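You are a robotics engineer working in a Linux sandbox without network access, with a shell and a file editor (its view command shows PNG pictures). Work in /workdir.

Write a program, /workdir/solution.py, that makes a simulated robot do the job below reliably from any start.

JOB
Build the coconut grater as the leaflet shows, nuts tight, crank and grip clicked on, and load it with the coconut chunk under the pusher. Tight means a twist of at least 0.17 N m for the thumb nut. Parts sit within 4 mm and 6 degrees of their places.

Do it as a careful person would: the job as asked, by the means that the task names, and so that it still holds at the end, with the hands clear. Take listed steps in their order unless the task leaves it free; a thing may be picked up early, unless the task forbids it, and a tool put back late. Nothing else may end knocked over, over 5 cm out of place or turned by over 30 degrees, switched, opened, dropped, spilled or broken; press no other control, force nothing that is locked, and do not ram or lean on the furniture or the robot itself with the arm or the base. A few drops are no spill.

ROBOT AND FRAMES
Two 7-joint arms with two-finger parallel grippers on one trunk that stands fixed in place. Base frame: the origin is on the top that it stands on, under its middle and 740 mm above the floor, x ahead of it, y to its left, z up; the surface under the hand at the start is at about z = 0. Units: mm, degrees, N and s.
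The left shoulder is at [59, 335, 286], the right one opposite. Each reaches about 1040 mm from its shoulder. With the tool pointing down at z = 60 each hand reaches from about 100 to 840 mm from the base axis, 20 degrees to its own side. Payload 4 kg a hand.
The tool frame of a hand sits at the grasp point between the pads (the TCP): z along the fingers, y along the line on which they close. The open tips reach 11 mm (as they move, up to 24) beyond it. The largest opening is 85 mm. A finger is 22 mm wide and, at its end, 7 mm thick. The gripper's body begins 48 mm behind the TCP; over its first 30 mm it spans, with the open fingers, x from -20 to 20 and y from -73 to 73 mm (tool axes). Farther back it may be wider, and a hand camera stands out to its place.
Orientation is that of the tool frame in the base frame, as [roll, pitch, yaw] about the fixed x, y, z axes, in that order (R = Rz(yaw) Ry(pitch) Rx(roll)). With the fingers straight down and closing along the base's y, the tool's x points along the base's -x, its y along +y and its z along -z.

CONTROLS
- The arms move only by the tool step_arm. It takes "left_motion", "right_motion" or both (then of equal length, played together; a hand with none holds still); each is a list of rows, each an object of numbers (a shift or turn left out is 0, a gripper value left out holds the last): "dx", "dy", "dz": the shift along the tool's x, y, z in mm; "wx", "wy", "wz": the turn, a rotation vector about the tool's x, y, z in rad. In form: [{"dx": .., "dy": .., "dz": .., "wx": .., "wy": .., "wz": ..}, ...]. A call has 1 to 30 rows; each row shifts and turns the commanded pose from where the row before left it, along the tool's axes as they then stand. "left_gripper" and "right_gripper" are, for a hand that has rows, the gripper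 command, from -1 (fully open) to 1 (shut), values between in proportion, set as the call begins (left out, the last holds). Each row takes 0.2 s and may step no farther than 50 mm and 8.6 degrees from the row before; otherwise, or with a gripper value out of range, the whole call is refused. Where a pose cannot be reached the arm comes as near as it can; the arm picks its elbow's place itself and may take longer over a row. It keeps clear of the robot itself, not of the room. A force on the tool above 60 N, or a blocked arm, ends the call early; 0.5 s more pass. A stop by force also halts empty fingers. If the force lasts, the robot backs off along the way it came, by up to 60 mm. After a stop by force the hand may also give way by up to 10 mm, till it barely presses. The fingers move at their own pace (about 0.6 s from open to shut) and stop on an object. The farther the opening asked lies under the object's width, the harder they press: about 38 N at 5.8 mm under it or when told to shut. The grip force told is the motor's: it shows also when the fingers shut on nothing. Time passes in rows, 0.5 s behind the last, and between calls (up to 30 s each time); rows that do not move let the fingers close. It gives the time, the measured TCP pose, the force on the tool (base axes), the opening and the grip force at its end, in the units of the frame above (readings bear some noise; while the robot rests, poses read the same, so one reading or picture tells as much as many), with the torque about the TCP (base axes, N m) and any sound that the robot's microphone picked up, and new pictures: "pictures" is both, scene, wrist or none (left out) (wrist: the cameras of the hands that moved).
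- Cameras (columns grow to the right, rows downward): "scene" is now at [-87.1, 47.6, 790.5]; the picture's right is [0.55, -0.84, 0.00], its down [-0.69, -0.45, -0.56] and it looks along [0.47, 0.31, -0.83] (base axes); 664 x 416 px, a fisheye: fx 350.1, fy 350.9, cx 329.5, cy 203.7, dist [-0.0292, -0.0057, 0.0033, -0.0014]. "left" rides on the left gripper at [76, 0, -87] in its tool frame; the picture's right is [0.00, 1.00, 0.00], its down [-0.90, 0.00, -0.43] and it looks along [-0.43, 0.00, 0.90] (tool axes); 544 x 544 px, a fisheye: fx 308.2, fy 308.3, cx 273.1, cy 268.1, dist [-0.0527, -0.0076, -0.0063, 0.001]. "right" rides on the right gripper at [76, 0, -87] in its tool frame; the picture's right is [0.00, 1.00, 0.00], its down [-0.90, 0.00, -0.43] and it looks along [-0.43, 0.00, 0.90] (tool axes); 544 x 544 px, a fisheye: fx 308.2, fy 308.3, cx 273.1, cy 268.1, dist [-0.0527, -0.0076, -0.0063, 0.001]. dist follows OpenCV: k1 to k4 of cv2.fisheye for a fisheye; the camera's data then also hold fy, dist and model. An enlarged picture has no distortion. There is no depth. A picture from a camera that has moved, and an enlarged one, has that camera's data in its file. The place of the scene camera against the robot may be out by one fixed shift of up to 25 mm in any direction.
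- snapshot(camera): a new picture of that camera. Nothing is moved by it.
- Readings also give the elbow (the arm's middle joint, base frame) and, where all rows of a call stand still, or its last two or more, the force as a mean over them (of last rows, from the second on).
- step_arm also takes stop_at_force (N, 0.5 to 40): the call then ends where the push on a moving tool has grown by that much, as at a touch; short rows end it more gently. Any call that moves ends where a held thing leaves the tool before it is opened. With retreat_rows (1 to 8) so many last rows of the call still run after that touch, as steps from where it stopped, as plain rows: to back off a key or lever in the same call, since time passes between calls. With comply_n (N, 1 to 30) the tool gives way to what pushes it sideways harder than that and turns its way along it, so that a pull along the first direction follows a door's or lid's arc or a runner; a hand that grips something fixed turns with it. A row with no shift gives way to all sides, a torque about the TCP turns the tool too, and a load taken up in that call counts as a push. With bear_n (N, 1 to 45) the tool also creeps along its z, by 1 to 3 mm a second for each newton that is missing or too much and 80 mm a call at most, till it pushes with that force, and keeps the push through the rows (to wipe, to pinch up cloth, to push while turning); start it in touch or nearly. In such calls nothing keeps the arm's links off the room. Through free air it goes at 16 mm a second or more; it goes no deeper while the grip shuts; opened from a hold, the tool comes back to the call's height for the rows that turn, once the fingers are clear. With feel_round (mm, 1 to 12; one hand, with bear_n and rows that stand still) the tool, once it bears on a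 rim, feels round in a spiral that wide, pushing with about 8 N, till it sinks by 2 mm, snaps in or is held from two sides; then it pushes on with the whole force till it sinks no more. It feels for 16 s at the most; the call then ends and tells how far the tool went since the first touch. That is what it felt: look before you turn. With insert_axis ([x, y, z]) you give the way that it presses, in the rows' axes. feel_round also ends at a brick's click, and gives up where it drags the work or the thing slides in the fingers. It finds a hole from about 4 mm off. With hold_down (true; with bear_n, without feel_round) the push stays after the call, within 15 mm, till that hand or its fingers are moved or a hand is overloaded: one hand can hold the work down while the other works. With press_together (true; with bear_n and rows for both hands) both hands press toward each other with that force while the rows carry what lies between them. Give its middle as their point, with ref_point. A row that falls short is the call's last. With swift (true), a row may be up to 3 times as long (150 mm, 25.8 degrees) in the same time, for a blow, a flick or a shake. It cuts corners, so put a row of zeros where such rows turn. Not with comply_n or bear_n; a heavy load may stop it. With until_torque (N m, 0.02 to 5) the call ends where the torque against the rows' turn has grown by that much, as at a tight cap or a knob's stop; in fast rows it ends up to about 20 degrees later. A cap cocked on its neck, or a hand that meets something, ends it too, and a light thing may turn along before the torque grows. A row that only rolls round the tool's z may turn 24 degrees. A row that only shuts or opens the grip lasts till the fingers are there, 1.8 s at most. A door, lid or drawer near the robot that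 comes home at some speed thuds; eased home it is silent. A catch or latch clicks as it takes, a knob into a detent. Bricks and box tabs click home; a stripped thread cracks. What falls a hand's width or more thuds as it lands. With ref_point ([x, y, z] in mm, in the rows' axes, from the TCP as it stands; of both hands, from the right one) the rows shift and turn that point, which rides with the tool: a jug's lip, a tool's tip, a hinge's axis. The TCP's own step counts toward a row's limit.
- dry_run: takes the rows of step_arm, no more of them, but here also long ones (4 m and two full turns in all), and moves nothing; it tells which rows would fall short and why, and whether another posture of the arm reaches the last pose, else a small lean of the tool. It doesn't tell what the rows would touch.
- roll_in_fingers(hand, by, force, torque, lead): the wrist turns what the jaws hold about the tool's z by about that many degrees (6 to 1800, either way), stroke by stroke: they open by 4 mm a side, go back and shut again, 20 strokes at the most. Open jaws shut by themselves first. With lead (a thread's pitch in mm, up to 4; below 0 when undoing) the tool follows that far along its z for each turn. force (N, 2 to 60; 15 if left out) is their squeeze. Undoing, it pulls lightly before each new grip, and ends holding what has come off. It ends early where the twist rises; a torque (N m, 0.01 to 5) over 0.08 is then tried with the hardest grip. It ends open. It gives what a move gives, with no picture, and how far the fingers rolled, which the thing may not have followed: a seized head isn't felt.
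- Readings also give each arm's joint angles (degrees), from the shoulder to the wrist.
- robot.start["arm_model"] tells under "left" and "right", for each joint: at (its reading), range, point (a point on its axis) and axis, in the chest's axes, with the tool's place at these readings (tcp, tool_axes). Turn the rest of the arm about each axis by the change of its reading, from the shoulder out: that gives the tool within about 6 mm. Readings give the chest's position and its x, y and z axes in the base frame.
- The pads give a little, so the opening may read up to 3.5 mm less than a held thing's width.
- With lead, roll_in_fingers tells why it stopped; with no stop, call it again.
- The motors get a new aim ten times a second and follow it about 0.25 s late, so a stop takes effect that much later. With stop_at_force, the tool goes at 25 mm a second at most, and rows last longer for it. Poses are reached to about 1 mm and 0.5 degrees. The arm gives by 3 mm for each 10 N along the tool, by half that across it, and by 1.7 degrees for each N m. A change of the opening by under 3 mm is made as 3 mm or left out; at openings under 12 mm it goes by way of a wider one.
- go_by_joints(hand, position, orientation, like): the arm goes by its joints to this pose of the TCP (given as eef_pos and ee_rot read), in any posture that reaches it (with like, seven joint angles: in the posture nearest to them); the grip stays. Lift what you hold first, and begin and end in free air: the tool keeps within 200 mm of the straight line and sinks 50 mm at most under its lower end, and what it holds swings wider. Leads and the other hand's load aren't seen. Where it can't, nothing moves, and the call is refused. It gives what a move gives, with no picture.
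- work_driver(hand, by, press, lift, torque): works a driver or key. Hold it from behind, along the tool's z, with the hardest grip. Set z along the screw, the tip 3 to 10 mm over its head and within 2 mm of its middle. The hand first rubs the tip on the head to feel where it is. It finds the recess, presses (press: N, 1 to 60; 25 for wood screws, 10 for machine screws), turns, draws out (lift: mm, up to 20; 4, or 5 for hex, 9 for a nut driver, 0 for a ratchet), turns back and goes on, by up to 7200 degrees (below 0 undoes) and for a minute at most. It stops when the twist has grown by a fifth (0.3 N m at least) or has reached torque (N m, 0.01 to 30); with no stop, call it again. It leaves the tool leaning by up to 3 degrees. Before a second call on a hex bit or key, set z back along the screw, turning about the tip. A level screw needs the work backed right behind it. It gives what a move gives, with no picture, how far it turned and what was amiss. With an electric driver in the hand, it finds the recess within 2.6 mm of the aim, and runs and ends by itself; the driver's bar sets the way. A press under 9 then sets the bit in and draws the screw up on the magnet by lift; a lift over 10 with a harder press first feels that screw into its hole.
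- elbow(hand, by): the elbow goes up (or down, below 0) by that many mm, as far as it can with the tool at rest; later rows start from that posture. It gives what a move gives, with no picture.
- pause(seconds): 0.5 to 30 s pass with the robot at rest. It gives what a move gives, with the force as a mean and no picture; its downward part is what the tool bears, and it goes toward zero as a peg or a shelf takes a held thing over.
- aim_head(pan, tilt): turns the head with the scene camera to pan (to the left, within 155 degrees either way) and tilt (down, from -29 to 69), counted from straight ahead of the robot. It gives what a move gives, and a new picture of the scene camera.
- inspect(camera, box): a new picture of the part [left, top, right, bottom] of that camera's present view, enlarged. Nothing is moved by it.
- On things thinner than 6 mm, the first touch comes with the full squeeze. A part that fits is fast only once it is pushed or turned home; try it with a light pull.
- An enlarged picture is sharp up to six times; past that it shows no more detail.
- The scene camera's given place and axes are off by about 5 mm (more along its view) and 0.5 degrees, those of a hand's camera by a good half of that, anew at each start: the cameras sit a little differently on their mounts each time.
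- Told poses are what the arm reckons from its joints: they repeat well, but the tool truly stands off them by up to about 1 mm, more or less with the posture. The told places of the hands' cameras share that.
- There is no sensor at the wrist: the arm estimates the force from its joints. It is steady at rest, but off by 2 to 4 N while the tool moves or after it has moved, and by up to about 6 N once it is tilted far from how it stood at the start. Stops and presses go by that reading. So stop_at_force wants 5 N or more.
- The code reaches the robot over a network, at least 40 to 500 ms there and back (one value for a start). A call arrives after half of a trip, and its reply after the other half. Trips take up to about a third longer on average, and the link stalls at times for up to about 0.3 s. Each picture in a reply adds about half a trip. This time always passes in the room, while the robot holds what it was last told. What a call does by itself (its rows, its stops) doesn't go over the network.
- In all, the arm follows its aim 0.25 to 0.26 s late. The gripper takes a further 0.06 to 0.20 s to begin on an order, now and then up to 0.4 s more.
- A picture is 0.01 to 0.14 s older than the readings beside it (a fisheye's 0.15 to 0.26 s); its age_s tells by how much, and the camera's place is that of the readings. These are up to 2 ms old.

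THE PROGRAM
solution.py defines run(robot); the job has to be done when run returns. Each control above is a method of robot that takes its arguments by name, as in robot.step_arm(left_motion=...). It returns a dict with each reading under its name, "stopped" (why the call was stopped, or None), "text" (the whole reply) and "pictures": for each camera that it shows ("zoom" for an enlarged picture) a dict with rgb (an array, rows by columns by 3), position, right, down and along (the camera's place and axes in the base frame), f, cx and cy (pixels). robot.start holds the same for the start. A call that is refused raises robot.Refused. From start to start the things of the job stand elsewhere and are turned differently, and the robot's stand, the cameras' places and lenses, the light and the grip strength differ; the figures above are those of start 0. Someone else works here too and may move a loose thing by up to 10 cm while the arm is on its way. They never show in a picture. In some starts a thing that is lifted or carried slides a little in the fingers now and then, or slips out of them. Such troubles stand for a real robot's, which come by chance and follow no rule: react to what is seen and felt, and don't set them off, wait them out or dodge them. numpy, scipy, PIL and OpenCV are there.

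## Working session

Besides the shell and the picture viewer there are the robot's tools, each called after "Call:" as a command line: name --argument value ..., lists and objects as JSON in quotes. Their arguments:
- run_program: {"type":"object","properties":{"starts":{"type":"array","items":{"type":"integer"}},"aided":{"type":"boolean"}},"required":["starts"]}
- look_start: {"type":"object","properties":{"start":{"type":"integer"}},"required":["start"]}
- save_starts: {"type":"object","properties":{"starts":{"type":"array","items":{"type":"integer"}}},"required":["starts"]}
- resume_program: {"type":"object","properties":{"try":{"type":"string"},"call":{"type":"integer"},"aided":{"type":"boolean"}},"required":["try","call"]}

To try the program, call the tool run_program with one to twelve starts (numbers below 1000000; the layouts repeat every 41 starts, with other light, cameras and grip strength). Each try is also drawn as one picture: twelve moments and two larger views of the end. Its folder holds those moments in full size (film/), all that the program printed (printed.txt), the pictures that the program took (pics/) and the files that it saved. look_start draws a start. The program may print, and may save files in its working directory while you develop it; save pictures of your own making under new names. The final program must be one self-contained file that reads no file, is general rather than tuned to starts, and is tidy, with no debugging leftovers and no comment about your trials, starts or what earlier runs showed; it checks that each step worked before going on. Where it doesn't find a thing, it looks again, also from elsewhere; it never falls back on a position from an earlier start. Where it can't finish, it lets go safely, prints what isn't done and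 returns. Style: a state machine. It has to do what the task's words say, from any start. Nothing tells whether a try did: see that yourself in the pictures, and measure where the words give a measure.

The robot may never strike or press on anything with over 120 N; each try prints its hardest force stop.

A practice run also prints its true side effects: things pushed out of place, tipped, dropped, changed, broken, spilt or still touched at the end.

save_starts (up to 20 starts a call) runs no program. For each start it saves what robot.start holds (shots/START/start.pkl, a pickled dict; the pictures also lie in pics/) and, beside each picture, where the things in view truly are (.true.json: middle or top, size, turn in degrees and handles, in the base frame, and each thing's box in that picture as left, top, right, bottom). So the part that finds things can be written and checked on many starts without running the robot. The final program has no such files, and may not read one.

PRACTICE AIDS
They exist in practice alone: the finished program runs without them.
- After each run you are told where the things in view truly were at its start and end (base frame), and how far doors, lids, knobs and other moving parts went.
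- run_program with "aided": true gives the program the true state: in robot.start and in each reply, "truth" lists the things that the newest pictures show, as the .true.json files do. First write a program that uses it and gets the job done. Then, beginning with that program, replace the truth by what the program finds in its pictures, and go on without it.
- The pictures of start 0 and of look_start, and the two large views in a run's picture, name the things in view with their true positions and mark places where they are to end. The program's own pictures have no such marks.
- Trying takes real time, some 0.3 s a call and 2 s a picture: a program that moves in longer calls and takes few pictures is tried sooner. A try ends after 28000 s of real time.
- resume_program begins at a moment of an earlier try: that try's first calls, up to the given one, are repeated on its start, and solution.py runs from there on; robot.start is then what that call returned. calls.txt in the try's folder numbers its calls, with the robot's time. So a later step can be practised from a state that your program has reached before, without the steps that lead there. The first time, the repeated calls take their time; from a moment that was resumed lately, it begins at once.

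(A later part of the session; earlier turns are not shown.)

```bash
cd /workdir; cp dev/solution_060.py solution.py; cat src/k_job.py
```

```text
# ----------------------------------------------------------------------------
# The job, as a state machine.
# ----------------------------------------------------------------------------

class State(Enum):
    START = auto()
    SURVEY = auto()
    SEARCH = auto()
    STUDY = auto()
    MAP = auto()
    CHOOSE = auto()
    APPROACH = auto()
    NUDGE = auto()
    GRASP = auto()
    SHIFT_BASE = auto()
    LIFT = auto()
    CARRY = auto()
    SET_DOWN = auto()
    STEADY = auto()
    ALIGN = auto()
    INSERT = auto()
    SCREW = auto()
    CLICK = auto()
    RELEASE = auto()
    VERIFY = auto()
    GO_TO_CRANK = auto()
    TURN_CRANK = auto()
    RECOVER = auto()
    FINISH = auto()
    DONE = auto()


class Job:
    MOST_MISHAPS = 30
    NUT_TORQUE = 0.24

    def __init__(self, robot):
        self.scene = Scene()
        self.body = Body(robot, self.scene)
        self.scout = Scout(self.body, self.scene)
        self.link, self.arms = self.body.link, self.body.arms
        self.part = self.plan = self.home = self.free_force = self.base_origin = self.base_goal = self.helper = None
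        self.plans = []
        self.mishaps = self.turnings = 0

    def run(self, state=State.START):
        while state is not State.DONE:
            try:
                state = getattr(self, state.name.lower())()
            except Exception as mishap:
                print(f'{state.name.lower()}: {mishap}')
                self.mishaps += 1
                excess = self.mishaps - self.MOST_MISHAPS
                state = State.RECOVER if excess < 4 else State.FINISH if excess < 7 else State.DONE
        left = [part.kind.label for part in self.scene.parts if not part.fitted]
        print('Not done: ' + ', '.join(left) if left else 'The grater is built and loaded.')

    @property
    def arm(self):
        return self.plan.arm

    # ----- What the states share -----

    def sight(self, view, part, guess, spread, laden=False):
        """Looks for a part near a guess, if laden with all that is fitted on it; tells how well it matches."""
        group, kind = (self.scene.group(part), self.scene.appearance(part)) if laden else ([part], part.kind)
        frame = guess if part.fitted and part.host else None
        found, score = locate([self.scene.screened(view, *group)], kind.shape, guess, spread, frame)
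        if score > 0.55 * part.kind.par:
            self.scene.move(part, found)
        return score / part.kind.par

    def sight_seated(self, view, part, slack=0.0):
        """Looks for a fitted part within its play on its seat; the crank may also stand at another angle."""
        spread = (*np.maximum(part.play[:5], slack), 0 if part.kind.turned else max(part.play[5], slack))
        if part.swings and not self.sight_swing(view, part):
            return 0.0
        return self.sight(view, part, part.target @ turn(Z, part.swung if part.swings else 0), spread, True)

    def sight_swing(self, view, crank):
        """Looks for the crank's handle at every angle that it may have; tells whether one of them stands out."""
        shape = self.scene.appearance(crank).shape.about(self.scene.grip.peg_middle, 38)
        view = self.scene.screened(view, *self.scene.group(crank))
        tried = [locate([view], shape, T, (0.8, 0.8, 1.2, 0, 0, 4), T, seeds=1) for T in crank.swing_range()]
        found, score = max(tried, key=lambda entry: entry[1])
        clear = score > max([0.45] + [other + 0.1 for T, other in tried if gap(T, found)[1] > 18])
        if clear:
            self.scene.move(crank, found)
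        return clear

    def sight_peg(self, arm, part):
        """Looks closely at the peg that the part goes onto, and sets the host by it; tells how well it matches."""
        host = part.host
        view = arm.look(apply(host.pose, part.peg_middle + part.peg * np.array([X, -X, Y, -Y, Z, -Z])))
        freedom = ((0.6, 0.6, 1.2, 0, 0, 2), host.pose) if host.swings else ((1.5, 1.5, 0.4, 0, 0, 0), None)
        found, score = locate([self.scene.screened(view, host)], host.kind.shape.about(part.peg_middle, part.peg), host.pose, *freedom)
        if score > 0.5:
            self.scene.move(host, found)
        return score

    def sight_hold(self, view):
        """Finds how the part lies in the fingers; tells whether that is still near enough to the grasp meant.

        A tip that would swing along the line of sight is taken to be where it was gripped, until it misses its hole.
        """
        part, arm = self.part, self.arm
        if not self.holding():
            raise Mishap(f'the {part.kind.label} has left the fingers')
        part.pose = arm.tool @ part.held
        view = self.scene.screened(view, part)
        pinch, shape, tip = arm.tool @ shift(0, 0, tip_reach(arm.width) - 8), part.kind.shape, part.kind.tip
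        end = apply(part.pose, tip[0] if tip else shape.middle)
        blind = bool(tip) and abs(unit(np.cross(pinch[:3, 1], end - pinch[:3, 3])) @ unit(end - view.eye)) > 0.91
        found, score = locate([view], shape, part.pose, (1.5, 0.7, 1, 1, 0.2 if blind else 2, 1), pinch)
        sag = np.cross(pinch[:3, 1], unit(np.cross(pinch[:3, 1], Z)))
        for slide, enough, gain in ((0 * Z, 0.85, 0.08), (18 * sag, 0.7, 0.2), (18 * pinch[:3, 2], 0.7, 0.2)):
            if score < enough * part.kind.par:
                slid, better = locate([view], shape, moved(part.pose, slide), (6, 0.7, 7, 1, 17, 1), pinch, seeds=6)
                found, score = (slid, better) if better > score + gain else (found, score)
        if tip:
            tipped, score = locate([view], shape.about(*tip), found, (0.15, 0.7, 0.15, 0.7, 0.2 if blind else 5, 0.7), pinch)
            found = tipped if score > 0.6 else found
        part.pose, part.held = found, inverse(arm.tool) @ found
        arm.load = cover(part.kind.solids, part.held)
        distance, angle = gap(pinch, found @ self.plan.grasp.tool @ inverse(arm.tool) @ pinch)
        return distance < 4.5 and angle < 9 and not (blind and part.misses)

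    def holding(self):
        return self.arm.width > max(self.plan.grasp.width - 4, 2) and self.arm.reading('grip_force') > 5

    def let_go(self, lean=np.zeros(3)):
        """Opens the fingers where they are, or leaning by so much on the part, and draws them back."""
        arm, tool = self.arm, moved(self.arm.tool, lean)
        arm.follow(paced(arm.aim, tool, 4) + [tool])
        arm.set_jaws(self.plan.grasp.opening)
        self.part.held, arm.load, arm.way_out = None, np.zeros((0, 4)), [tool @ LOOK]
        arm.glide(tool @ shift(0, 0, -30), stride=10)
        arm.glide(tool @ LOOK)
        arm.way_out = []

    def let_go_of_chute(self):
        if self.helper:
            arm, grasp, self.helper = self.helper.arm, self.helper.grasp, None
            tool = self.scene.hood.ideal @ grasp.tool
            if gap(arm.tool, tool)[0] < 15:
                arm.follow(paced(arm.aim, tool, 4) + [tool])
            arm.set_jaws(grasp.opening)
            arm.back_out()

    def push_on(self, most):
        """Pushes the part one step harder, giving way to the sides and rocking it so that it cannot jam.

        Tells whether the push is still under the most, and the part's seat has not given way.
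        """
        part, arm, way = self.part, self.arm, self.part.inward
        force = arm.force - self.free_force
        push = -force @ way
        if push > most or (arm.tool - self.home)[:3, 3] @ way > 13:
            return False
        sideways = force + push * way
        sideways *= 0.2 * max(1 - 3 / max(np.linalg.norm(sideways), 1), 0)
        aim = pose(arm.aim[:3, 3] + 2.5 * way + sideways, (self.home @ inverse(arm.tool) @ arm.aim)[:3, :3])
        pivot, sway = part.held @ shift(0, 0, part.travel / 2), np.radians(np.clip(push / 8, 0, 3))
        rocks = [aim @ pivot @ from_twist(sway * np.array([0, 0, 0, c, 0.5 * s, 1.5 * s])) @ inverse(pivot)
                 for c, s, _ in map(level, range(0, 361, 45))]
        return not arm.follow([aim] + (rocks if push > 10 else []) + [aim] * 3)

    def lead_round(self):
        """Leads the crank's handle round to where it hangs, and on by as much as a stiff crank lags behind."""
        arm, crank, offsets = self.arm, self.scene.grip.host, handle_arc(self.scene.grip)
        arc = [moved(arm.aim, offset - offsets[0]) for offset in offsets]
        rows = [T for A, B in zip(arc, arc[1:]) for T in paced(A, B, 4.5)]
        if not arm.follow(rows + rows[-1:], stop_at_force=35) and self.holding():
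            onward = unit(offsets[-1] - offsets[-2])
            beyond = moved(arm.aim, onward * np.clip(-arm.force @ onward - 1.5, 0, 10))
            arm.follow(paced(arm.aim, beyond, 3) + [beyond])
            self.scene.move(crank, crank.pose @ turn(Z, -crank.swung))

    def lose(self, part):
        part.lost, part.trace, self.scout.sightings = True, part.middle, []

    def fail(self, what):
        self.part.failures.append((self.arm.side, self.plan.grasp))
        raise Mishap(f'the {self.part.kind.label} {what}')

    # ----- Finding the parts -----

    def start(self):
        """Parks the arms, finds how their cameras sit, and from them the table's edges."""
        ys = [arm.tool[1, 3] for arm in self.arms]
        self.scene.furnish(np.linspace(min(-425, ys[1] - 90), max(442, ys[0] + 90), 6), np.full(6, 490.0))
        if not self.body.park_both():
            raise Mishap('the arms find no way to their rests')
        for arm in self.arms:
            if arm.width < OPEN - 2:
                arm.set_jaws(OPEN)
            if not arm.calibrate():
                print(f'the {arm.side} camera is used as told')
        self.scene.furnish(*table_edges([self.scout.overview(arm) for arm in self.arms]))
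        return State.SURVEY

    def survey(self):
        """Looks over the whole table for the parts, and for how high everything else stands."""
        overviews = [self.scout.look_over(target, 470, Z) for target in self.scene.lookouts]
        if sum(overview is not None for overview in overviews) < 5:
            raise Mishap('the table cannot be looked over')
        self.scene.heights = heights([overview for overview in overviews if overview], self.scene.area)
        self.scout.assign()
        return State.CHOOSE

    def search(self):
        """Looks for a missing part: where it was last, on the plate, then all over the table, from above and aslant."""
        scene, scout = self.scene, self.scout
        part = next(part for part in scene.parts if part.lost)
        slants = [Z, apply(turn(X, 30), Z), apply(turn(X, -30), Z)]
        places, first = scene.lookouts, []
        if part.trace is not None:
            last = np.append(part.trace[:2], 20)
            places = sorted(places, key=lambda place: np.linalg.norm(place - last))
            first = [partial(scout.look_over, last, 420, slant, True) for slant in slants[:2]]
        looks = [partial(scout.look_over, place, 430, slant, part.trace is not None or slant is not Z)
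                 for slant in slants for place in places]
        if first and scene.base.known:
            sides = [partial(scout.look_over_plate, scene.base.pose[:3, :3] @ slant)
                     for slant in ((0.3, -1, 1.4), (0.3, 1, 1.4), (-0.4, 0, 1.4))]
            looks = sides + looks if np.linalg.norm(last - scene.base.middle) < 230 else looks + sides
            if part is scene.due and np.linalg.norm((apply(part.target, part.kind.shape.middle) - last)[:2]) < 45:
                first.insert(1, partial(scout.look_at_seat, part))
        for look in first + looks:
            if scout.assign() or not part.lost:
                return State.CHOOSE
            look()
        return State.CHOOSE if scout.assign() else State.FINISH

    def study(self):
        doubtful = [part for part in self.scene.parts if part.doubtful]
        part = min(doubtful, key=lambda p: min(np.linalg.norm(arm.tool[:3, 3] - p.middle) + 200 * arm.resting for arm in self.arms))
        genuine = self.scout.study(part)
        part.doubtful, part.rivals = False, []
        if not genuine:
            self.scene.decoys.append(Sighting(part.kind, part.pose))
            part.lost = True
            self.scene.sort_clutter()
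            raise Mishap(f'what was taken for the {part.kind.label} is something else')
        return State.CHOOSE

    def map(self):
        self.scene.due.mapped = True
        self.scout.map_round(self.scene.due)
        return State.CHOOSE

    # ----- Fetching -----

    def errands(self):
        """The parts that might be moved next, each with the plans for it, the most pressing first."""
        scene, due = self.scene, self.scene.due

        def fetch(parts):
            return ((part, Planner(scene, part, self.arms).fetch_plans()) for part in parts)

        if due is scene.bowl and not scene.base.checked:
            self.base_origin = self.base_origin if scene.base.moves else scene.base.pose
            self.base_goal = better_base(scene, self.arms, self.base_origin) if scene.base.moves < 2 else None
            scene.base.checked = True
        if self.base_goal is not None:
            yield from fetch(in_the_way(scene, self.base_goal) + [scene.base])
            self.base_goal = None
        yield from fetch(p for p in scene.parts if not (p.fitted or p is due or p.checked) and cornered(scene, p, self.arms))
        if not due.unreached:
            yield from fetch([due])
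            yield from fetch(blockers(scene, due, self.arms))
        yield due, Planner(scene, due, self.arms).rescue_plans()
        if due.mapped:
            yield from fetch([due] * due.unreached + [p for p in neighbours(scene, due) if not p.moves])

    def choose(self):
        if any(part.doubtful for part in self.scene.parts):
            return State.STUDY
        if any(part.lost for part in self.scene.parts):
            return State.SEARCH
        grip = self.scene.grip
        askew, tries = (4, 4) if grip.fitted else (10, 2)
        if grip.host.fitted and abs(grip.host.swung) > askew and self.turnings < tries:
            return State.GO_TO_CRANK
        for part, self.plans in self.errands() if self.scene.due else ():
            if self.plans:
                self.part = part
                return State.APPROACH
        return State.MAP if self.scene.due and not self.scene.due.mapped else State.FINISH

    def approach(self):
        for self.plan in self.plans:
            if self.body.reach(self.arm, self.plan.first):
                self.part.unreached = False
                return State.NUDGE if self.plan.grasp is SHUT else State.GRASP
            self.part.failures.append((self.arm.side, self.plan.grasp))
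        self.part.unreached = not self.part.unreached
        raise Mishap(f'there is no way to the {self.part.kind.label}')

    def nudge(self):
        """Pushes a cornered part a short way out with the fingers shut."""
        part, arm = self.part, self.arm
        _, start, end, _ = self.plan.path
        part.moves += 1
< truncated lines 305-318 >
...o steps, looking before each, and grips it."""
        part, arm, grasp = self.part, self.arm, self.plan.grasp
        arm.set_jaws(grasp.opening)
        arm.way_out = [arm.tool]
        for slack, least in ((4, 0.66), (1.2, 0.55)):
            if self.sight(arm.look(part.corners()), part, part.pose, on_table(part.kind, part.pose, slack, 1.3 * slack)) < least:
                self.lose(part)
                self.fail('is not where it was')
            tool = part.pose @ self.plan.turned @ grasp.tool
            if slack > 2:
                arm.glide(tool @ shift(0, 0, -45))
        if arm.feel(tool, 10) and gap(arm.tool, tool)[0] > 2:
            self.lose(part)
            self.fail('or something beside it met the fingers')
        arm.set_jaws(grasp.width - 3 if part.kind.delicate else 0)
        if not self.holding():
            arm.follow([arm.aim] * 2)
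        if not self.holding() or arm.width > grasp.width + (4 if grasp.fitting else 10):
            self.lose(part)
            self.fail('is not between the fingers')
        if part is self.scene.base:
            return State.SHIFT_BASE
        arm.way_out = [moved(arm.aim, (self.plan.path[2] - self.plan.path[1])[:3, 3])]
        part.pose = part.pose @ self.plan.turned
        part.held = inverse(arm.tool) @ part.pose
        arm.load = cover(part.kind.solids, part.held)
        return State.LIFT

    def shift_base(self):
        """Slides the base a little, to where there is room for the crank."""
        base, arm = self.part, self.arm
        goal = self.base_goal @ inverse(base.pose) @ arm.aim
        arm.follow(paced(arm.aim, moved(arm.aim, 3 * Z), 2) + paced(moved(arm.aim, 3 * Z), moved(goal, 3 * Z), 4) + [goal] * 2)
        self.scene.move(base, self.base_goal)
        self.base_goal, base.doubtful = None, True
        base.moves += 1
        self.let_go()
        self.sight(arm.look(base.corners()), base, base.pose, (14, 14, 0, 0, 0, 8))
        for part in self.scene.parts:
            part.checked = False
        return State.CHOOSE

    def lift(self):
        top = self.arm.way_out[0]
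        self.arm.glide(between(self.arm.aim, top, [0.2])[0], stride=8)
        self.arm.glide(top)
        self.arm.way_out = []
        return State.CARRY

    def carry(self):
        """Takes the part over its seat, or over a free spot if it has to be gripped anew."""
        part, arm, grasp = self.part, self.arm, self.plan.grasp
        firm = self.sight_hold(arm.look(part.corners(arm.tool @ part.held)))
        fitting = grasp.fitting and firm and part.misses < 4 and self.scene.base.known and self.mishaps < self.MOST_MISHAPS
        for plan in Planner(self.scene, part, self.arms).carry_plans(arm, replace(grasp, tool=inverse(part.held), fitting=fitting)):
            if self.body.reach(arm, plan.first):
                self.plan = replace(plan, grasp=grasp)
                return State.SET_DOWN if plan.spot is not None else State.STEADY if plan.helper else State.ALIGN
        part.misses += 2
        self.fail('cannot be carried on')

    def set_down(self):
        part, arm = self.part, self.arm
        before = part.held
        self.sight_hold(arm.look(part.corners(arm.tool @ part.held)))
        if gap(before, part.held)[1] > 8:
            return State.CARRY
        spot = self.plan.spot @ self.plan.turned
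        tool = spot @ inverse(part.held)
        arm.way_out = [arm.tool]
        arm.glide(moved(tool, 25 * Z))
        arm.feel(moved(tool, -2 * Z), 7, 3.5)
        part.pose, part.checked, part.misses = spot, False, 0
        part.moves += 1
        self.let_go()
        if self.sight(arm.look(part.corners()), part, spot, on_table(part.kind, spot, 6, 10)) < 0.66:
            self.lose(part)
        return State.CHOOSE if self.mishaps < self.MOST_MISHAPS and part.moves < 10 else State.FINISH

    # ----- Fitting -----

    def steady(self):
        """The other hand grips the chute, which squares the grater's head, and bears down on it."""
        arm, base = self.plan.helper.arm, self.scene.base
        plan = next((plan for plan in self.steadyings(arm) if self.body.travel(arm, plan.first)), None)
        if plan is None:
            self.part.misses += 1
            self.fail('leaves the other hand no way to the chute')
        arm.set_jaws(plan.grasp.opening)
        self.sight_base(arm)
        self.scene.move(base, moved(base.pose, -base.pose[2, 3] * Z))
        tool = self.scene.hood.ideal @ plan.grasp.tool
        self.helper, arm.way_out = plan, [arm.tool]
        arm.glide(tool @ shift(0, 0, -45))
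        if arm.feel(tool, 10) and gap(arm.tool, tool)[0] > 4:
            raise Mishap('the fingers met the chute')
        arm.set_jaws(0)
        if abs(arm.width - plan.grasp.width) > 4:
            raise Mishap('the chute is not between the fingers')
        arm.follow([moved(tool, -depth * Z) for depth in (2, 4, 6, 8, 8)])
        return State.TURN_CRANK if self.part.fitted else State.ALIGN

    def steadyings(self, arm):
        """The plan for the other hand, then others that also keep clear of the working arm."""
        yield self.plan.helper
        beside = arm_solids(self.arm, self.plan.first, self.plan.last)
        yield from (plan for plan in steady_plans(self.scene, self.part, arm)
                    if room_in(arm, np.array([plan.first, plan.last]), beside)[0].min() > 15)

    def sight_base(self, arm):
        """Checks that the grater stands where it did, and follows it if it has slid; tells how well it matches."""
        base = self.scene.base
        view = arm.look(base.corners())
        merit = self.sight(view, base, base.pose, base.play)
        if merit < 0.55 and self.sight(view, base, base.pose, (12, 12, 0, 0, 0, 6), True) > 0.55:
            merit = self.sight(view, base, base.pose, base.play)
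        return merit

    def align(self):
        """Finds how the part lies in the fingers and, from there or from close by, where its seat is."""
        part, arm, host, other = self.part, self.arm, self.part.host, self.body.other(self.arm)
        held, target, hover = part.held, part.target, arm.aim
        if not self.sight_hold(arm.look(part.corners(arm.tool @ held))) or gap(held, part.held)[1] > 5:
            self.let_go_of_chute()
            return State.CARRY
        merits = [1.0 if self.helper else self.sight_base(arm)]
        if part.peg:
            arm.way_out = [hover]
            arm.glide(peek(arm, part, self.scene.around() + self.scene.built() + arm_solids(other, other.joints)))
            part.pose = arm.tool @ part.held
        view = arm.look(np.concatenate([host.extent(), part.corners(part.target)]))
        merits += [self.sight_seated(view, p) for p in host.lineage[1:]]
        merits.append(self.sight(view, host, host.pose, (0.7, 0.7, 0.3, 0.3, 0.3, 0 if host.kind.turned else 0.7)))
        if part.peg:
            self.sight_peg(arm, part)
            arm.glide(hover)
        if max(merits) < 0.55:
            self.lose(self.scene.base)
            raise Mishap('the grater is not where it was')
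        if gap(target, part.target)[0] > 15:
            raise Mishap(f'the {host.kind.label} has moved')
        return State.INSERT

    def insert(self):
        """Feels the part into its seat; after two misses it aims a little aside, first along the line of sight."""
        part, arm, way, base = self.part, self.arm, self.part.inward, self.scene.base
        across = unit(np.cross(way, part.target[:3, 3] - (arm.tool @ arm.camera)[:3, 3]))
        along = np.cross(across, way)
        aside = 1.4 * np.array([0 * way, 0 * way, along, -along, across, -across])[part.tries % 6]
        turned = self.plan.turned @ turn(Z, STROKE if part.fastening == 'screws' else 0)

        def path():
            self.home = moved(part.target @ turned @ inverse(part.held), aside)
            return fit_path(part, self.home)[:3]

        hover, before, end = path()
        arm.way_out = [hover]
        arm.glide(before)
        arm.way_out = [before, hover]
        if part.host is base:
            stood, part.pose = base.pose, arm.tool @ part.held
            if self.sight_base(arm) < 0.45 or gap(stood, base.pose)[0] > 8:
                raise Mishap('the base has moved')
            _, before, end = path()
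        self.link.heard, self.free_force = '', arm.force
        near, beyond = moved(end, -3 * way), moved(end, (0 if part.fastening == 'drops' else 4) * way)
        rows = paced(arm.aim, before, 3) + paced(before, near, 2.5 if part.fastening == 'screws' else 3.5) + paced(near, beyond, 1.2)
        arm.follow(rows, stop_at_force=8)
        short = (end - arm.tool)[:3, 3] @ way
        if not self.holding() or short > {'screws': 8, 'clicks': 6}.get(part.fastening, 5):
            part.misses, part.tries = part.misses + 1, part.tries + 1
            self.fail(f'stopped {short:.0f} mm short of its seat')
        if part.fastening == 'rests' and short > 0:
            arm.follow(paced(arm.aim, moved(arm.aim, (short + 0.5) * way), 1.5))
        return {'screws': State.SCREW, 'clicks': State.CLICK}.get(part.fastening, State.RELEASE)

    def screw(self):
        """Runs the nut down in light strokes that slip when it is snug, then tightens it to a measured twist."""
        part, arm, opening = self.part, self.arm, self.plan.grasp.width + 8
        height = (self.home - arm.tool)[:3, 3] @ part.inward
        square = moved(part.target @ self.plan.turned @ self.plan.grasp.tool, -part.inward * (height - 1.5))

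        def at(*shares):
            return [square @ turn(Z, STROKE * share) for share in shares]

        arm.follow(paced(arm.aim, *at(-1), 2) + at(-1, -2 / 3, -1 / 3, 0, 1 / 3, 2 / 3, 1))
        for strokes in (43, 8, 8, 16):
            for _ in range(strokes):
                arm.follow(between(arm.aim, *at(-1), (0, 1 / 3, 2 / 3, 1)), opening)
                arm.follow(at(-1, -1 / 3, 1 / 3, 1), self.plan.grasp.width - 2.5)
            arm.follow(at(1, 1 / 3, -1 / 3, -1, -1), opening)
            reply = self.link.call('roll_in_fingers', hand=arm.side, by=1.7 * STROKE, torque=self.NUT_TORQUE, lead=1)
            arm.aim = arm.tool
            tight = 'rose to the torque' in reply['text']
            if tight:
                break
        arm.glide(*at(0))
        if not tight:
            self.let_go()
            part.pose = moved(part.target, -part.inward * height)
            self.fail('does not get tight')
        return State.RELEASE

    def click(self):
        """Pushes harder step by step until the part snaps on; the grip then leads the crank to where it hangs."""
        part, arm = self.part, self.arm
        for _ in range(22):
            if 'snap' in self.link.heard or not self.push_on(46):
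                break
        arm.follow(paced(arm.aim, self.home, 4) + [self.home] * 2)
        if 'snap' not in self.link.heard and not arm.feel(moved(self.home, -9 * part.inward), 8, 2):
            part.misses += 2
            self.fail('does not click on')
        if part.host.swings and 1.5 < abs(part.host.swung) < 15:
            self.lead_round()
        return State.RELEASE

    def release(self):
        part = self.part
        part.pose = part.target @ (self.plan.turned if part.swings else np.eye(4))
        self.let_go(part.inward * (2 if part.fastening == 'slides' else 0))
        part.fitted = True
        self.let_go_of_chute()
        return State.VERIFY

    def seated(self, view):
        """Tells whether the picture shows the part on its seat."""
        part = self.part
        for p in part.host.lineage[1:]:
            self.sight_seated(view, p)
        return self.sight_seated(view, part, 1.5) > 0.6 and gap(part.pose, part.target)[0] < part.slack

    def verify(self):
        """Looks whether the part is on its seat: from where the hand is, then from above, then aslant."""
        part, arm = self.part, self.arm
        rise = 8 if part.fastening == 'drops' else 1.5
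        for slant in (None, Z, *(part.host.pose[:3, :3] @ unit((1, side, rise)) for side in (1, -1))):
            arm = arm if slant is None else self.body.see(part.middle, 290, [slant])
            if arm and self.seated(arm.look(np.concatenate([part.extent(), part.host.extent()]))):
                return State.CHOOSE
        part.fitted = False
        self.lose(part)
        self.fail('is not on its seat')

    def go_to_crank(self):
        self.part = self.scene.grip.host
        self.turnings += 1
        for self.plan in Planner(self.scene, self.part, self.arms).swing_plans():
            if self.body.reach(self.arm, self.plan.first):
                return State.STEADY
        return State.CHOOSE

    def turn_crank(self):
        """Takes the crank by its handle and leads it round till it hangs."""
        grip, crank, arm, grasp = self.scene.grip, self.part, self.arm, self.plan.grasp
        swung = crank.swung
        arm.set_jaws(grasp.opening)
        if self.seated(arm.look(np.concatenate([crank.extent(), crank.host.extent()]))) and abs(crank.swung - swung) < 10:
            tool = pose(grip.target[:3, 3], grip.ideal[:3, :3]) @ self.plan.turned @ grasp.tool
            arm.way_out = [arm.tool]
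            arm.glide(tool @ shift(0, 0, -40))
            arm.feel(tool, 10)
            arm.set_jaws(grasp.width - 4)
            if self.holding():
                self.lead_round()
            self.let_go()
            self.seated(arm.look(np.concatenate([crank.extent(), crank.host.extent()])))
        self.let_go_of_chute()
        return State.CHOOSE

    # ----- Mishaps, and the end -----

    def recover(self):
        """Gets the hands clear, and goes on with what is still held or else with a fresh look."""
        part = self.part
        for arm in self.arms:
            arm.aim = arm.tool
        if self.scene.heights is None:
            return State.START if self.mishaps < 3 else State.FINISH
        if part and part.held is not None and not self.holding():
            part.pose = moved(self.arm.tool @ part.held, -(self.arm.tool[2, 3] - 20) * Z)
            part.held, self.arm.load = None, np.zeros((0, 4))
            self.lose(part)
        if self.plan:
            if part.held is None:
                self.arm.set_jaws(self.plan.grasp.opening)
            if not self.arm.back_out() and part.held is not None:
                self.part.pose = self.arm.tool @ part.held
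                self.let_go()
            self.let_go_of_chute()
        if part and part.held is not None:
            return State.CARRY
        return State.CHOOSE if self.mishaps < self.MOST_MISHAPS else State.FINISH

    def finish(self):
        """Lowers what is still held till it touches down, lets go of everything and parks the arms."""
        self.let_go_of_chute()
        if self.part and self.part.held is not None:
            self.arm.feel(moved(self.arm.tool, -self.arm.tool[2, 3] * Z), 7)
            self.let_go()
        self.body.park_both()
        return State.DONE


def run(robot):
    Job(robot).run()
```

```bash
cd /workdir; cat src/i_choice.py
```

```text
# ----------------------------------------------------------------------------
# Choosing which hand takes a part how, and whether it is set down on the way.
# ----------------------------------------------------------------------------

LOOK = shift(0, 0, -105)
HOVER = shift(-20, 0, -65)
LEAD_IN = 9.0
STROKE = 30.0
NUDGE = 60.0
SHUT = Grasp(np.eye(4), 0.0, 0.0, 0.0)
PAD_CORNERS = Shape(pads(24)).corners
CHUTE_GRASPS = grasps((0, 0, 62), -Z, Y, 41.5, 14, (-30, -45, -15), spare=20, best_tilt=-30)
CRANK_PIN_GRASPS = grasps((0, 0, 16.5), -Y, X, 7.5, 8.5, (15, 30, 45), spare=20, best_tilt=30, side_cost=1.5)

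CRAMPED = 12.0
SET_DOWN_PRICE = 6.0
FAILURE_PRICE = 4.0
NUDGE_PRICE = 6.0
TUMBLE_PRICE = 60.0


@dataclass
class Plan:
    """A hand, its grasp, which of the part's like sides it is used on, the tool's path and the postures at its ends.

    spot: the pose in which the part is to be set down. helper: the plan for the other hand to steady the grater.
    """
    arm: Arm
    grasp: Grasp
    turned: np.ndarray
    path: np.ndarray
    first: np.ndarray
    last: np.ndarray
    price: float
    spot: np.ndarray = None
    helper: 'Plan' = None


class Ways:
    """Paths of the tool, each for one of the grasps, one of the part's like sides and one of its places."""

    def __init__(self, grasps, paths, grasp=0, turned=np.eye(4), place=0, prices=None):
        self.grasps, self.paths, self.prices = grasps, paths, prices
        self.grasp, self.place = np.broadcast_to(grasp, len(paths)), np.broadcast_to(place, len(paths))
        self.turned = np.broadcast_to(turned, (len(paths), 4, 4))

    def priced(self, part, carrying, around, built, spare=(0, -6)):
        """Prices the paths by the room that they leave the hand, and its load between the keys carrying.

        spare: the least room that the hand and the load must keep from the things around.
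        """
        self.prices = np.full(len(self.paths), np.inf)
        for k in np.unique(self.grasp):
            grasp, live = self.grasps[k], np.flatnonzero(self.grasp == k)
            hand, load = hand_spheres(grasp.opening), cover(part.kind.solids, inverse(grasp.tool))
            live = live[above_table(self.paths[live], np.concatenate([hand, hand_spheres(grasp.width)])) > 0.3]
            self.prices[live] = grasp.cost / 2
            for spheres, keys, solids, least, wanted in ((hand, slice(None), around, spare[0], 20),
                                                         (hand, slice(None), built, 0, 5),
                                                         (load, carrying, around, spare[1], 10)):
                live = live[np.isfinite(self.prices[live])]
                if len(live):
                    room = room_for(self.paths[live, keys], spheres, solids)
                    self.prices[live] += 2 * crowding(room - least, wanted - least)
        return self


class Options:
    """The postures in which an arm can follow ways."""

    def __init__(self, arm, ways, solids, helper=None):
        found = postures(arm, ways.paths, ways.prices, solids, 5000)
        self.arm, self.ways, self.helper = arm, ways, helper
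        self.path, self.first, self.last, self.price = found.path, found.first, found.last, found.price
        self.place, self.grasp = ways.place[self.path], ways.grasp[self.path]

    def cheapest(self, places=1):
        """The least price for each place and grasp."""
        table = np.full((places, len(self.ways.grasps)), np.inf)
        np.minimum.at(table, (self.place, self.grasp), self.price)
        return table

    def plans(self, onward=0.0, spots=None):
        """The best few plans from where the arm is, at most two for a path."""
        totals = self.price + onward + effort(self.arm.joints[None], self.first)[0]
        chosen = []
        for k in np.argsort(totals)[:200]:
            if np.isfinite(totals[k]) and len(chosen) < 8 and (self.path[chosen] == self.path[k]).sum() < 2:
                chosen.append(k)
        return [Plan(self.arm, self.ways.grasps[self.grasp[k]], self.ways.turned[self.path[k]], self.ways.paths[self.path[k]],
                     self.first[k], self.last[k], totals[k], None if spots is None else spots[self.place[k]], self.helper)
                for k in chosen]


def lifted(tool):
    return moved(tool, max(70, 210 - tool[2, 3]) * Z)


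def exits(scene, part):
    """Shifts that free a part which is stuck on the way to its seat, or lies under the grater; none if it may go straight up."""
    if part.host is None or not part.host.fitted:
        return []
    off = part.pose[:3, 3] - part.target[:3, 3]
    if np.linalg.norm(np.cross(off, part.inward)) < 6 and np.linalg.norm(off) < part.travel + 3:
        return [-part.inward * (part.travel + LEAD_IN)]
    shifts = np.array([200 * Z] + [90 * level(way) + rise * Z for rise in (65, 25) for way in range(0, 360, 45)])
    paths = np.array([(moved(part.pose, 10 * s / s[2] * min(s[2] / 50, 1)), moved(part.pose, s)) for s in shifts])
    room = np.minimum(room_for(paths, cover(part.kind.solids, np.eye(4)), scene.built(part) + scene.around(part)), 4)
    ranks = np.argsort(-room, kind='stable')[:5]
    return [] if room[0] > room.max() - 1 else list(shifts[ranks[room[ranks] > room.max() - 2]])


def table_ways(scene, part, grasps, places=None):
    """Paths that take the part from where it lies, or from other places; backward, they put it there."""
    turns, shifts = np.array(part.kind.symmetries), exits(scene, part) if places is None else []
    turned = turns[:, None] @ np.array([g.settling if places is None else np.eye(4) for g in grasps])
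    tools = (part.pose[None] if places is None else places)[:, None, None] @ turned @ np.array([g.tool for g in grasps])
    upright = (tools[..., 2, 2] < -0.25) & (np.abs(tools[..., 2, 1]) < 0.45)
    place, side, grasp, way = np.nonzero(upright[..., None].repeat(len(shifts) or 1, -1))
    paths = [(T @ LOOK, T, moved(T, shifts[k]) if shifts else lifted(T)) for T, k in zip(tools[place, side, grasp], way)]
    ways = Ways(grasps, np.reshape(paths, (-1, 3, 4, 4)), grasp, turned[side, grasp], place)
    around, load = scene.around(part), cover(part.kind.solids, part.pose)
    overlap = min(around.clearance(load[None, :, :3], load[:, 3])[0], 0) if places is None else 0
    return ways.priced(part, slice(1, 3), around, scene.built(part), (0, overlap - 6))


def tumble_ways(scene, part, grasp, cell):
    """Paths that let the part go just over the table, so far tilted that it falls on another side; and its poses there."""
    tools = np.array([pose(cell) @ turn(Z, yaw) @ turn(level(way), tilt) @ turn(Y, 180)
                      for yaw in range(0, 360, 45) for way in range(0, 360, 45) for tilt in (40, 52, 64)])
    lowest = (part.corners(inverse(grasp.tool)) @ tools[:, 2, :3].T).min(0)
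    tools[:, 2, 3] += np.maximum(3 - lowest, 4 - above_table(tools[:, None], hand_spheres(grasp.opening)))
    spots = tools @ inverse(grasp.tool)
    ways = Ways([grasp], np.array([(lifted(T), T, T @ LOOK) for T in tools]), place=np.arange(len(tools)))
    ways.priced(part, slice(0, 2), scene.around(part), scene.built(part))
    ways.prices += (tools[:, 2, 3] + lowest) / 3 + 25 * spots[:, 2, :3] @ part.pose[2, :3]
    return ways, spots


def nudge_ways(scene, part):
    """Paths on which the shut fingers come down beside the part and push it toward where there is more room."""
    hand, solids, corners = hand_spheres(0), scene.around(part) + scene.built(part), part.corners()
    load, (bottom, top) = cover(part.kind.solids, part.pose), np.percentile(corners[:, 2], (0, 100))
    tools = np.array([turn(level(way), tilt) @ turn(Z, roll) @ turn(Y, 180) @ shift(0, 0, 4 - tip_reach(0))
                      for way, tilt in [(0, 0)] + [(way, tilt) for way in range(0, 360, 30) for tilt in (22, 42, 60)]
                      for roll in range(0, 360, 30)])
    lowest = max(bottom, 0) + 1.5 - above_table(tools[:, None], hand)

    def merit(spot):
        room = solids.clearance((spot + np.array([0, 60, 150])[:, None] * Z)[None], np.zeros(3), 120)[0]
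        return room - 0.25 * np.linalg.norm(spot[:2] - (340, 0)) - 1.5 * max(170 - spot[0], 0)

    paths, prices = [], []
    for way in map(level, range(0, 360, 30)):
        gain = merit(part.middle + NUDGE * way) - merit(part.middle)
        here, along = room_for(np.array([(np.eye(4), pose(reach * way)) for reach in (0, NUDGE)]), load, solids)
        for z in np.arange(top - 12, bottom - 18, -30) if gain > -5 and along > min(here, 0) - 3 else ():
            start = part.middle + way * (((corners[corners[:, 2] > z - 20] - part.middle) @ way).min() - 14)
            for T in (moved(T, (*start[:2], max(z, least))) for T, least in zip(tools, lowest) if least < top - 5):
                paths.append((T @ LOOK, T, moved(T, (NUDGE + 8) * way), moved(T, NUDGE * way) @ LOOK))
                prices.append((NUDGE - gain) / 8 + max(z, 0) / 15)
    paths, prices, body = np.reshape(paths, (-1, 4, 4, 4)), np.array(prices), scene.solids(lambda p: p is part)
    for keys, things, wanted in (([1, 1], solids, 12), ([0, 1], body, 4), ([0, 1, 2, 3], solids, 12)):
        live = np.isfinite(prices)
        if live.any():
            prices[live] += crowding(room_for(paths[live][:, keys], hand, things), wanted)
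    return Ways([SHUT], paths, prices=prices)


def fit_path(part, home):
    """The tool's poses for a fitting: hovering, about to enter, letting go, drawn back."""
    before = moved(home, -part.inward * (part.travel + LEAD_IN))
    if part.fastening == 'drops':
        mouth = apply(part.host.pose, part.host.kind.shape.high * Z)[2]
        home = moved(home, max(mouth + 3 - apply(home, PAD_CORNERS)[:, 2].min(), 0) * Z)
    hover = before @ HOVER
    return moved(hover, -part.inward * max((hover - before)[:3, 3] @ part.inward, 0)), before, home, home @ LOOK


def fit_ways(scene, part, grasps, beside):
    turns = np.array(part.turns or part.kind.symmetries)
    homes = part.target @ turns[:, None] @ np.array([g.tool for g in grasps])
    side, grasp = np.nonzero((homes[..., 2, 2] < 0.1) & [g.fitting for g in grasps])
    paths = np.reshape([fit_path(part, home) for home in homes[side, grasp]], (-1, 4, 4, 4))
    ways = Ways(grasps, paths, grasp, turns[side])
    ways.priced(part, slice(0, 3), scene.around(part) + beside, scene.built(part), (4, 4))
    if part.fastening == 'screws':
        ways.paths = np.concatenate([paths, paths[:, 2:3] @ turn(Z, STROKE), paths[:, 2:3] @ turn(Z, -STROKE)], 1)
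    return ways


def steady_plans(scene, part, arm):
    """Ways to hold the grater by its chute, leaning away from the crank."""
    hood = scene.hood
    paths = np.array([(hood.ideal @ g.tool @ LOOK, hood.ideal @ g.tool) for g in CHUTE_GRASPS])
    ways = Ways(CHUTE_GRASPS, paths, np.arange(len(paths)))
    ways.priced(hood, slice(0, 2), scene.around(part), Solids())
    return Options(arm, ways, scene.around(part) + scene.built(part)).plans()


def handle_arc(grip):
    """How far the crank's handle is from where it hangs, at steps on its way there."""
    crank = grip.host
    places = [(crank.pose @ turn(Z, -angle) @ grip.seat)[:3, 3] for angle in np.linspace(0, crank.swung, 7)]
    return np.array(places) - places[-1]


def swing_ways(scene, beside):
    """Paths that take the crank by its handle and lead it round, the hand not turning, till it hangs."""
    grip, crank = scene.grip, scene.grip.host
    grasps = [g for g in grip.kind.grasps if g.fitting] if grip.fitted else CRANK_PIN_GRASPS
    turns = np.array(grip.kind.symmetries)
    tools = grip.ideal @ turns[:, None] @ np.array([g.tool for g in grasps])
    side, grasp = np.nonzero(tools[..., 2, 2] < 0.1)
    arcs = [[moved(T, offset) for offset in handle_arc(grip)] for T in tools[side, grasp]]
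    paths = np.array([(arc[0] @ LOOK, *arc[::2], arc[-1] @ LOOK) for arc in arcs])
    ways = Ways(grasps, paths, grasp, turns[side])
    built = scene.built(crank).add(crank.pose, crank.kind.solids[:1])
    return ways.priced(grip, slice(1, 5), scene.around() + beside, built, (4, 0))


def free_places(scene, part):
    """Poses in which the part could lie on free patches of the table."""
    cells = GRID[::6, ::6][(scene.area & (GRID[..., 0] > 60))[::6, ::6]]
    solids = scene.around(part) + scene.workspace() + Solids(balls=[np.append(scene.due.middle, 90)] * (part is not scene.due))
    room = solids.clearance(cells[:, None] + np.array([10, 60, 150])[:, None] * Z, np.zeros(3), 200) - part.kind.shape.radius
    merit = np.where(room > 10, np.minimum(room, 85) - 0.06 * np.linalg.norm(cells - (340, 0, 0), axis=1), -np.inf)
    places = []
    for _ in range(3):
        if np.isfinite(merit.max()):
            cell = cells[merit.argmax()]
            merit[np.linalg.norm(cells - cell, axis=1) < 160] = -np.inf
            for rest in part.kind.rests:
                period = 360 / len(part.kind.symmetries) if abs(rest[2, 2]) > 0.99 else 360
                places += [pose(cell) @ turn(Z, yaw) @ rest for yaw in np.arange(0, period, 45)]
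    return np.reshape(places, (-1, 4, 4))


class Planner:
    """Finds the ways to handle one part."""

    def __init__(self, scene, part, arms):
        self.scene, self.part, self.arms = scene, part, arms
        self.due = part is scene.due
        self.later = scene.ahead(part)

    def other(self, arm):
        return self.arms[arm is self.arms[0]]

    def options(self, arm, ways):
        other = self.other(arm)
        return Options(arm, ways, self.scene.around(self.part) + self.scene.built(self.part) + arm_solids(other, other.rest))

    def at_grater(self, scene, arm, make_ways, steadied):
        """The options for work on the grater, on ways made to pass the other hand, which steadies it if that is asked."""
        part, other = scene.parts[self.scene.parts.index(self.part)], self.other(arm)
        helpers = steady_plans(scene, part, other)[::2] if steadied else [None]
        tried = []
        for helper in helpers or [None]:
            beside = arm_solids(other, other.rest, *((helper.first, helper.last) if helper else ()))
            ways = make_ways(beside)
            ways.prices += helper.price / 2 if helper else 0.0 if helpers else np.inf
            tried.append(Options(arm, ways, scene.around(part) + scene.built(part) + beside, helper))
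            if tried[-1].cheapest().min() < CRAMPED / 2:
                break
        return min(tried, key=lambda options: options.cheapest().min())

    def fittings(self, arm, grasps):
        """The options for fitting the part when it is due."""
        part = self.later.parts[self.scene.parts.index(self.part)]
        return self.at_grater(self.later, arm, partial(fit_ways, self.later, part, grasps), part.fastening == 'clicks')

    def swing_plans(self):
        """Ways to lead the crank round, the best first."""
        plans = [plan for arm in self.arms for plan in self.at_grater(self.scene, arm, partial(swing_ways, self.scene), True).plans()]
        return sorted(plans, key=lambda plan: plan.price + plan.arm.resting)

    def penalties(self, arm, grasps):
        """For each grasp, a price for the times that it has failed with this arm."""
        return np.array([FAILURE_PRICE * sum(side == arm.side and g is grasp for side, g in self.part.failures) for grasp in grasps])

    def stops(self):
        """Poses to set the part down in, the price of going on from each, and the prices of each arm and grasp there."""
        grasps, places = self.part.kind.grasps, free_places(self.scene, self.part)
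        ways = table_ways(self.scene, self.part, grasps, places)
        there = np.array([self.options(arm, ways).cheapest(len(places)) for arm in self.arms])
        fitting = np.array([self.fittings(arm, grasps).cheapest() + self.penalties(arm, grasps) for arm in self.arms])
        fitting = fitting if self.due else np.minimum(fitting, 40)
        onward = SET_DOWN_PRICE + (there + fitting).min((0, 2))
        again = (there + onward[:, None]).min(1, keepdims=True, initial=np.inf)
        return places, SET_DOWN_PRICE + (there + np.minimum(fitting, again)).min((0, 2)), there

    def fetchings(self, grasps):
        """For each arm, the options for taking the part from where it lies."""
        ways = table_ways(self.scene, self.part, grasps)
        return [self.options(arm, ways) for arm in self.arms]

    def fetch_price(self):
        return min(options.cheapest().min() for options in self.fetchings(self.part.kind.grasps))

    def fetch_plans(self):
        """Ways to fetch the part from which the job can go on, the best first."""
        kind = self.part.kind
        fetchings, plans = self.fetchings(kind.grasps), []
        for fetch in fetchings:
            fetch.price += self.penalties(fetch.arm, kind.grasps)[fetch.grasp] + (0.0 if self.other(fetch.arm).resting else 0.7)
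            if self.part is self.scene.base:
                plans += fetch.plans()
            elif self.due and len(fetch.path):
                fitting, onward = self.fittings(fetch.arm, kind.grasps), np.full(len(fetch.path), np.inf)
                for k in np.intersect1d(fetch.grasp, fitting.grasp):
                    a, b = fetch.grasp == k, fitting.grasp == k
                    onward[a] = (effort(fetch.last[a], fitting.first[b]) + fitting.price[b]).min(1)
                plans += fetch.plans(onward)
        cramped = all(plan.price > CRAMPED for plan in plans)
        if cramped and not self.part.fitted and any(len(fetch.path) for fetch in fetchings):
            _, onward, there = self.stops()
            for fetch, prices in zip(fetchings, there):
                plans += fetch.plans((prices + onward[:, None]).min(0, initial=np.inf)[fetch.grasp])
                if self.due and self.part.upset and np.isfinite(onward).any():
                    plans += fetch.plans(TUMBLE_PRICE - 20 * fetch.ways.paths[fetch.path, 1, 2, 2])
        return sorted(plans, key=lambda plan: plan.price)

    def rescue_plans(self):
        """Ways to get a cornered part into the open, by a rough grasp or a nudge, if it could be fitted from there."""
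        if self.part.moves > 8 or not np.isfinite(self.stops()[1]).any():
            return []
        grasps, nudges = self.part.kind.rough_grasps, nudge_ways(self.scene, self.part)
        plans = [plan for fetch in self.fetchings(grasps) for plan in fetch.plans(self.penalties(fetch.arm, grasps)[fetch.grasp])]
        plans += [plan for arm in self.arms for plan in self.options(arm, nudges).plans(NUDGE_PRICE + self.penalties(arm, [SHUT]))]
        return sorted(plans, key=lambda plan: plan.price)

    def carry_plans(self, arm, grasp):
        """Ways to fit or set down the part that the arm holds, the best first."""
        plans = self.fittings(arm, [grasp]).plans() if self.due and grasp.fitting else []
        if not plans or plans[0].price > CRAMPED / 2 + SET_DOWN_PRICE:
            places, onward, _ = self.stops()
            for fall in (0, 7, 15):
                ways = table_ways(self.scene, self.part, [grasp], shift(0, 0, fall) @ places)
                ways.paths = ways.paths[:, ::-1]
                putting = self.options(arm, ways)
                plans += putting.plans(np.minimum(onward, 2 * TUMBLE_PRICE)[putting.place], places)
                if plans:
                    break
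            if len(places) and self.part.upset and all(plan.price > TUMBLE_PRICE for plan in plans):
                ways, spots = tumble_ways(self.scene, self.part, grasp, places[0, :3, 3] * (1, 1, 0))
                plans += self.options(arm, ways).plans(TUMBLE_PRICE, spots)
        return sorted(plans, key=lambda plan: plan.price)


def building_price(scene, arms, base):
    """The price of the hardest sideways fitting with the base at that pose, were no loose part in the way."""
    scene = scene.ahead(scene.base)
    scene.move(scene.base, base)
    for part in scene.parts[1:]:
        part.pose = None
    worst = 0.0
    for part in scene.parts[:0:-1]:
        if abs((part.host.ideal[:3, :3] @ part.way)[2]) < 0.5 and np.isfinite(worst):
            planner = Planner(scene, part, arms)
            worst = max(worst, min(planner.fittings(arm, part.kind.grasps).cheapest().min() for arm in arms))
    return worst


def better_base(scene, arms, origin):
    """A pose close to its origin for the base, if the grater could hardly be built were it only a little off where it stands."""
    base = scene.base
    best, least = None, max(building_price(scene, arms, moved(base.pose, 6 * way)) for way in (X, -Y)) - SET_DOWN_PRICE
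    if least < CRAMPED - SET_DOWN_PRICE:
        return None
    poses = np.array([moved(origin @ turn(Z, yaw), reach * level(way)) for yaw in (0, 12, -12, 24, -24)
                      for reach, way in [(0, 0)] + [(r, w) for r in (20, 40) for w in range(0, 360, 45)]])
    fixed = scene.furniture + scene.clutter
    sides = np.array([(40, -140, 40, 0), (200, 0, 80, 0), (230, 0, 200, 0)])
    room = sum(fixed.clearance(placed(point[None], poses), np.zeros(1), 90) for point in sides)
    paths = np.stack([np.tile(base.pose, (len(poses), 1, 1)), poses], 1)
    plate = cover(base.kind.solids[:1], np.eye(4))
    room -= np.where(room_for(paths, plate, fixed) > 2, 0, np.inf) + 25 * (room_for(paths, plate, scene.around()) < 2)
    for T in poses[np.argsort(-room)[:8]]:
        price = building_price(scene, arms, T)
        if price < least:
            best, least = T, price
    return best


def in_the_way(scene, goal):
    """The loose parts that the base would run into on its way to that pose."""
    path, plate = np.array([[scene.base.pose, goal]]), cover(scene.base.kind.solids[:1], np.eye(4))
    return [part for part in scene.parts if not part.fitted and room_for(path, plate, scene.solids(lambda p: p is part))[0] < 2]


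def cornered(scene, part, arms):
    """Tells whether the grater, as it grows, will shut in a part that is still easy to take."""
    later = scene.ahead(part)
    then = Planner(later, later.parts[scene.parts.index(part)], arms).fetch_price()
    part.checked = then < CRAMPED or part.moves >= 2
    return not part.checked and Planner(scene, part, arms).fetch_price() + SET_DOWN_PRICE < then


def neighbours(scene, part):
    """The loose parts that stand near a part or its seat, the nearest first."""
    def distance(other):
        return min(np.linalg.norm((other.middle - point)[:2]) for point in (part.middle, part.target[:3, 3] - 60 * part.inward))

    return sorted((p for p in scene.parts if not p.fitted and p is not part and p.moves < 3 and distance(p) < 200), key=distance)


def blockers(scene, part, arms):
    """The neighbours whose removal alone makes way for a part."""
    for other in neighbours(scene, part):
        without = scene.ahead(part)
        without.parts[scene.parts.index(other)].pose = None
        if Planner(without, without.due, arms).fetch_plans():
            yield other
```

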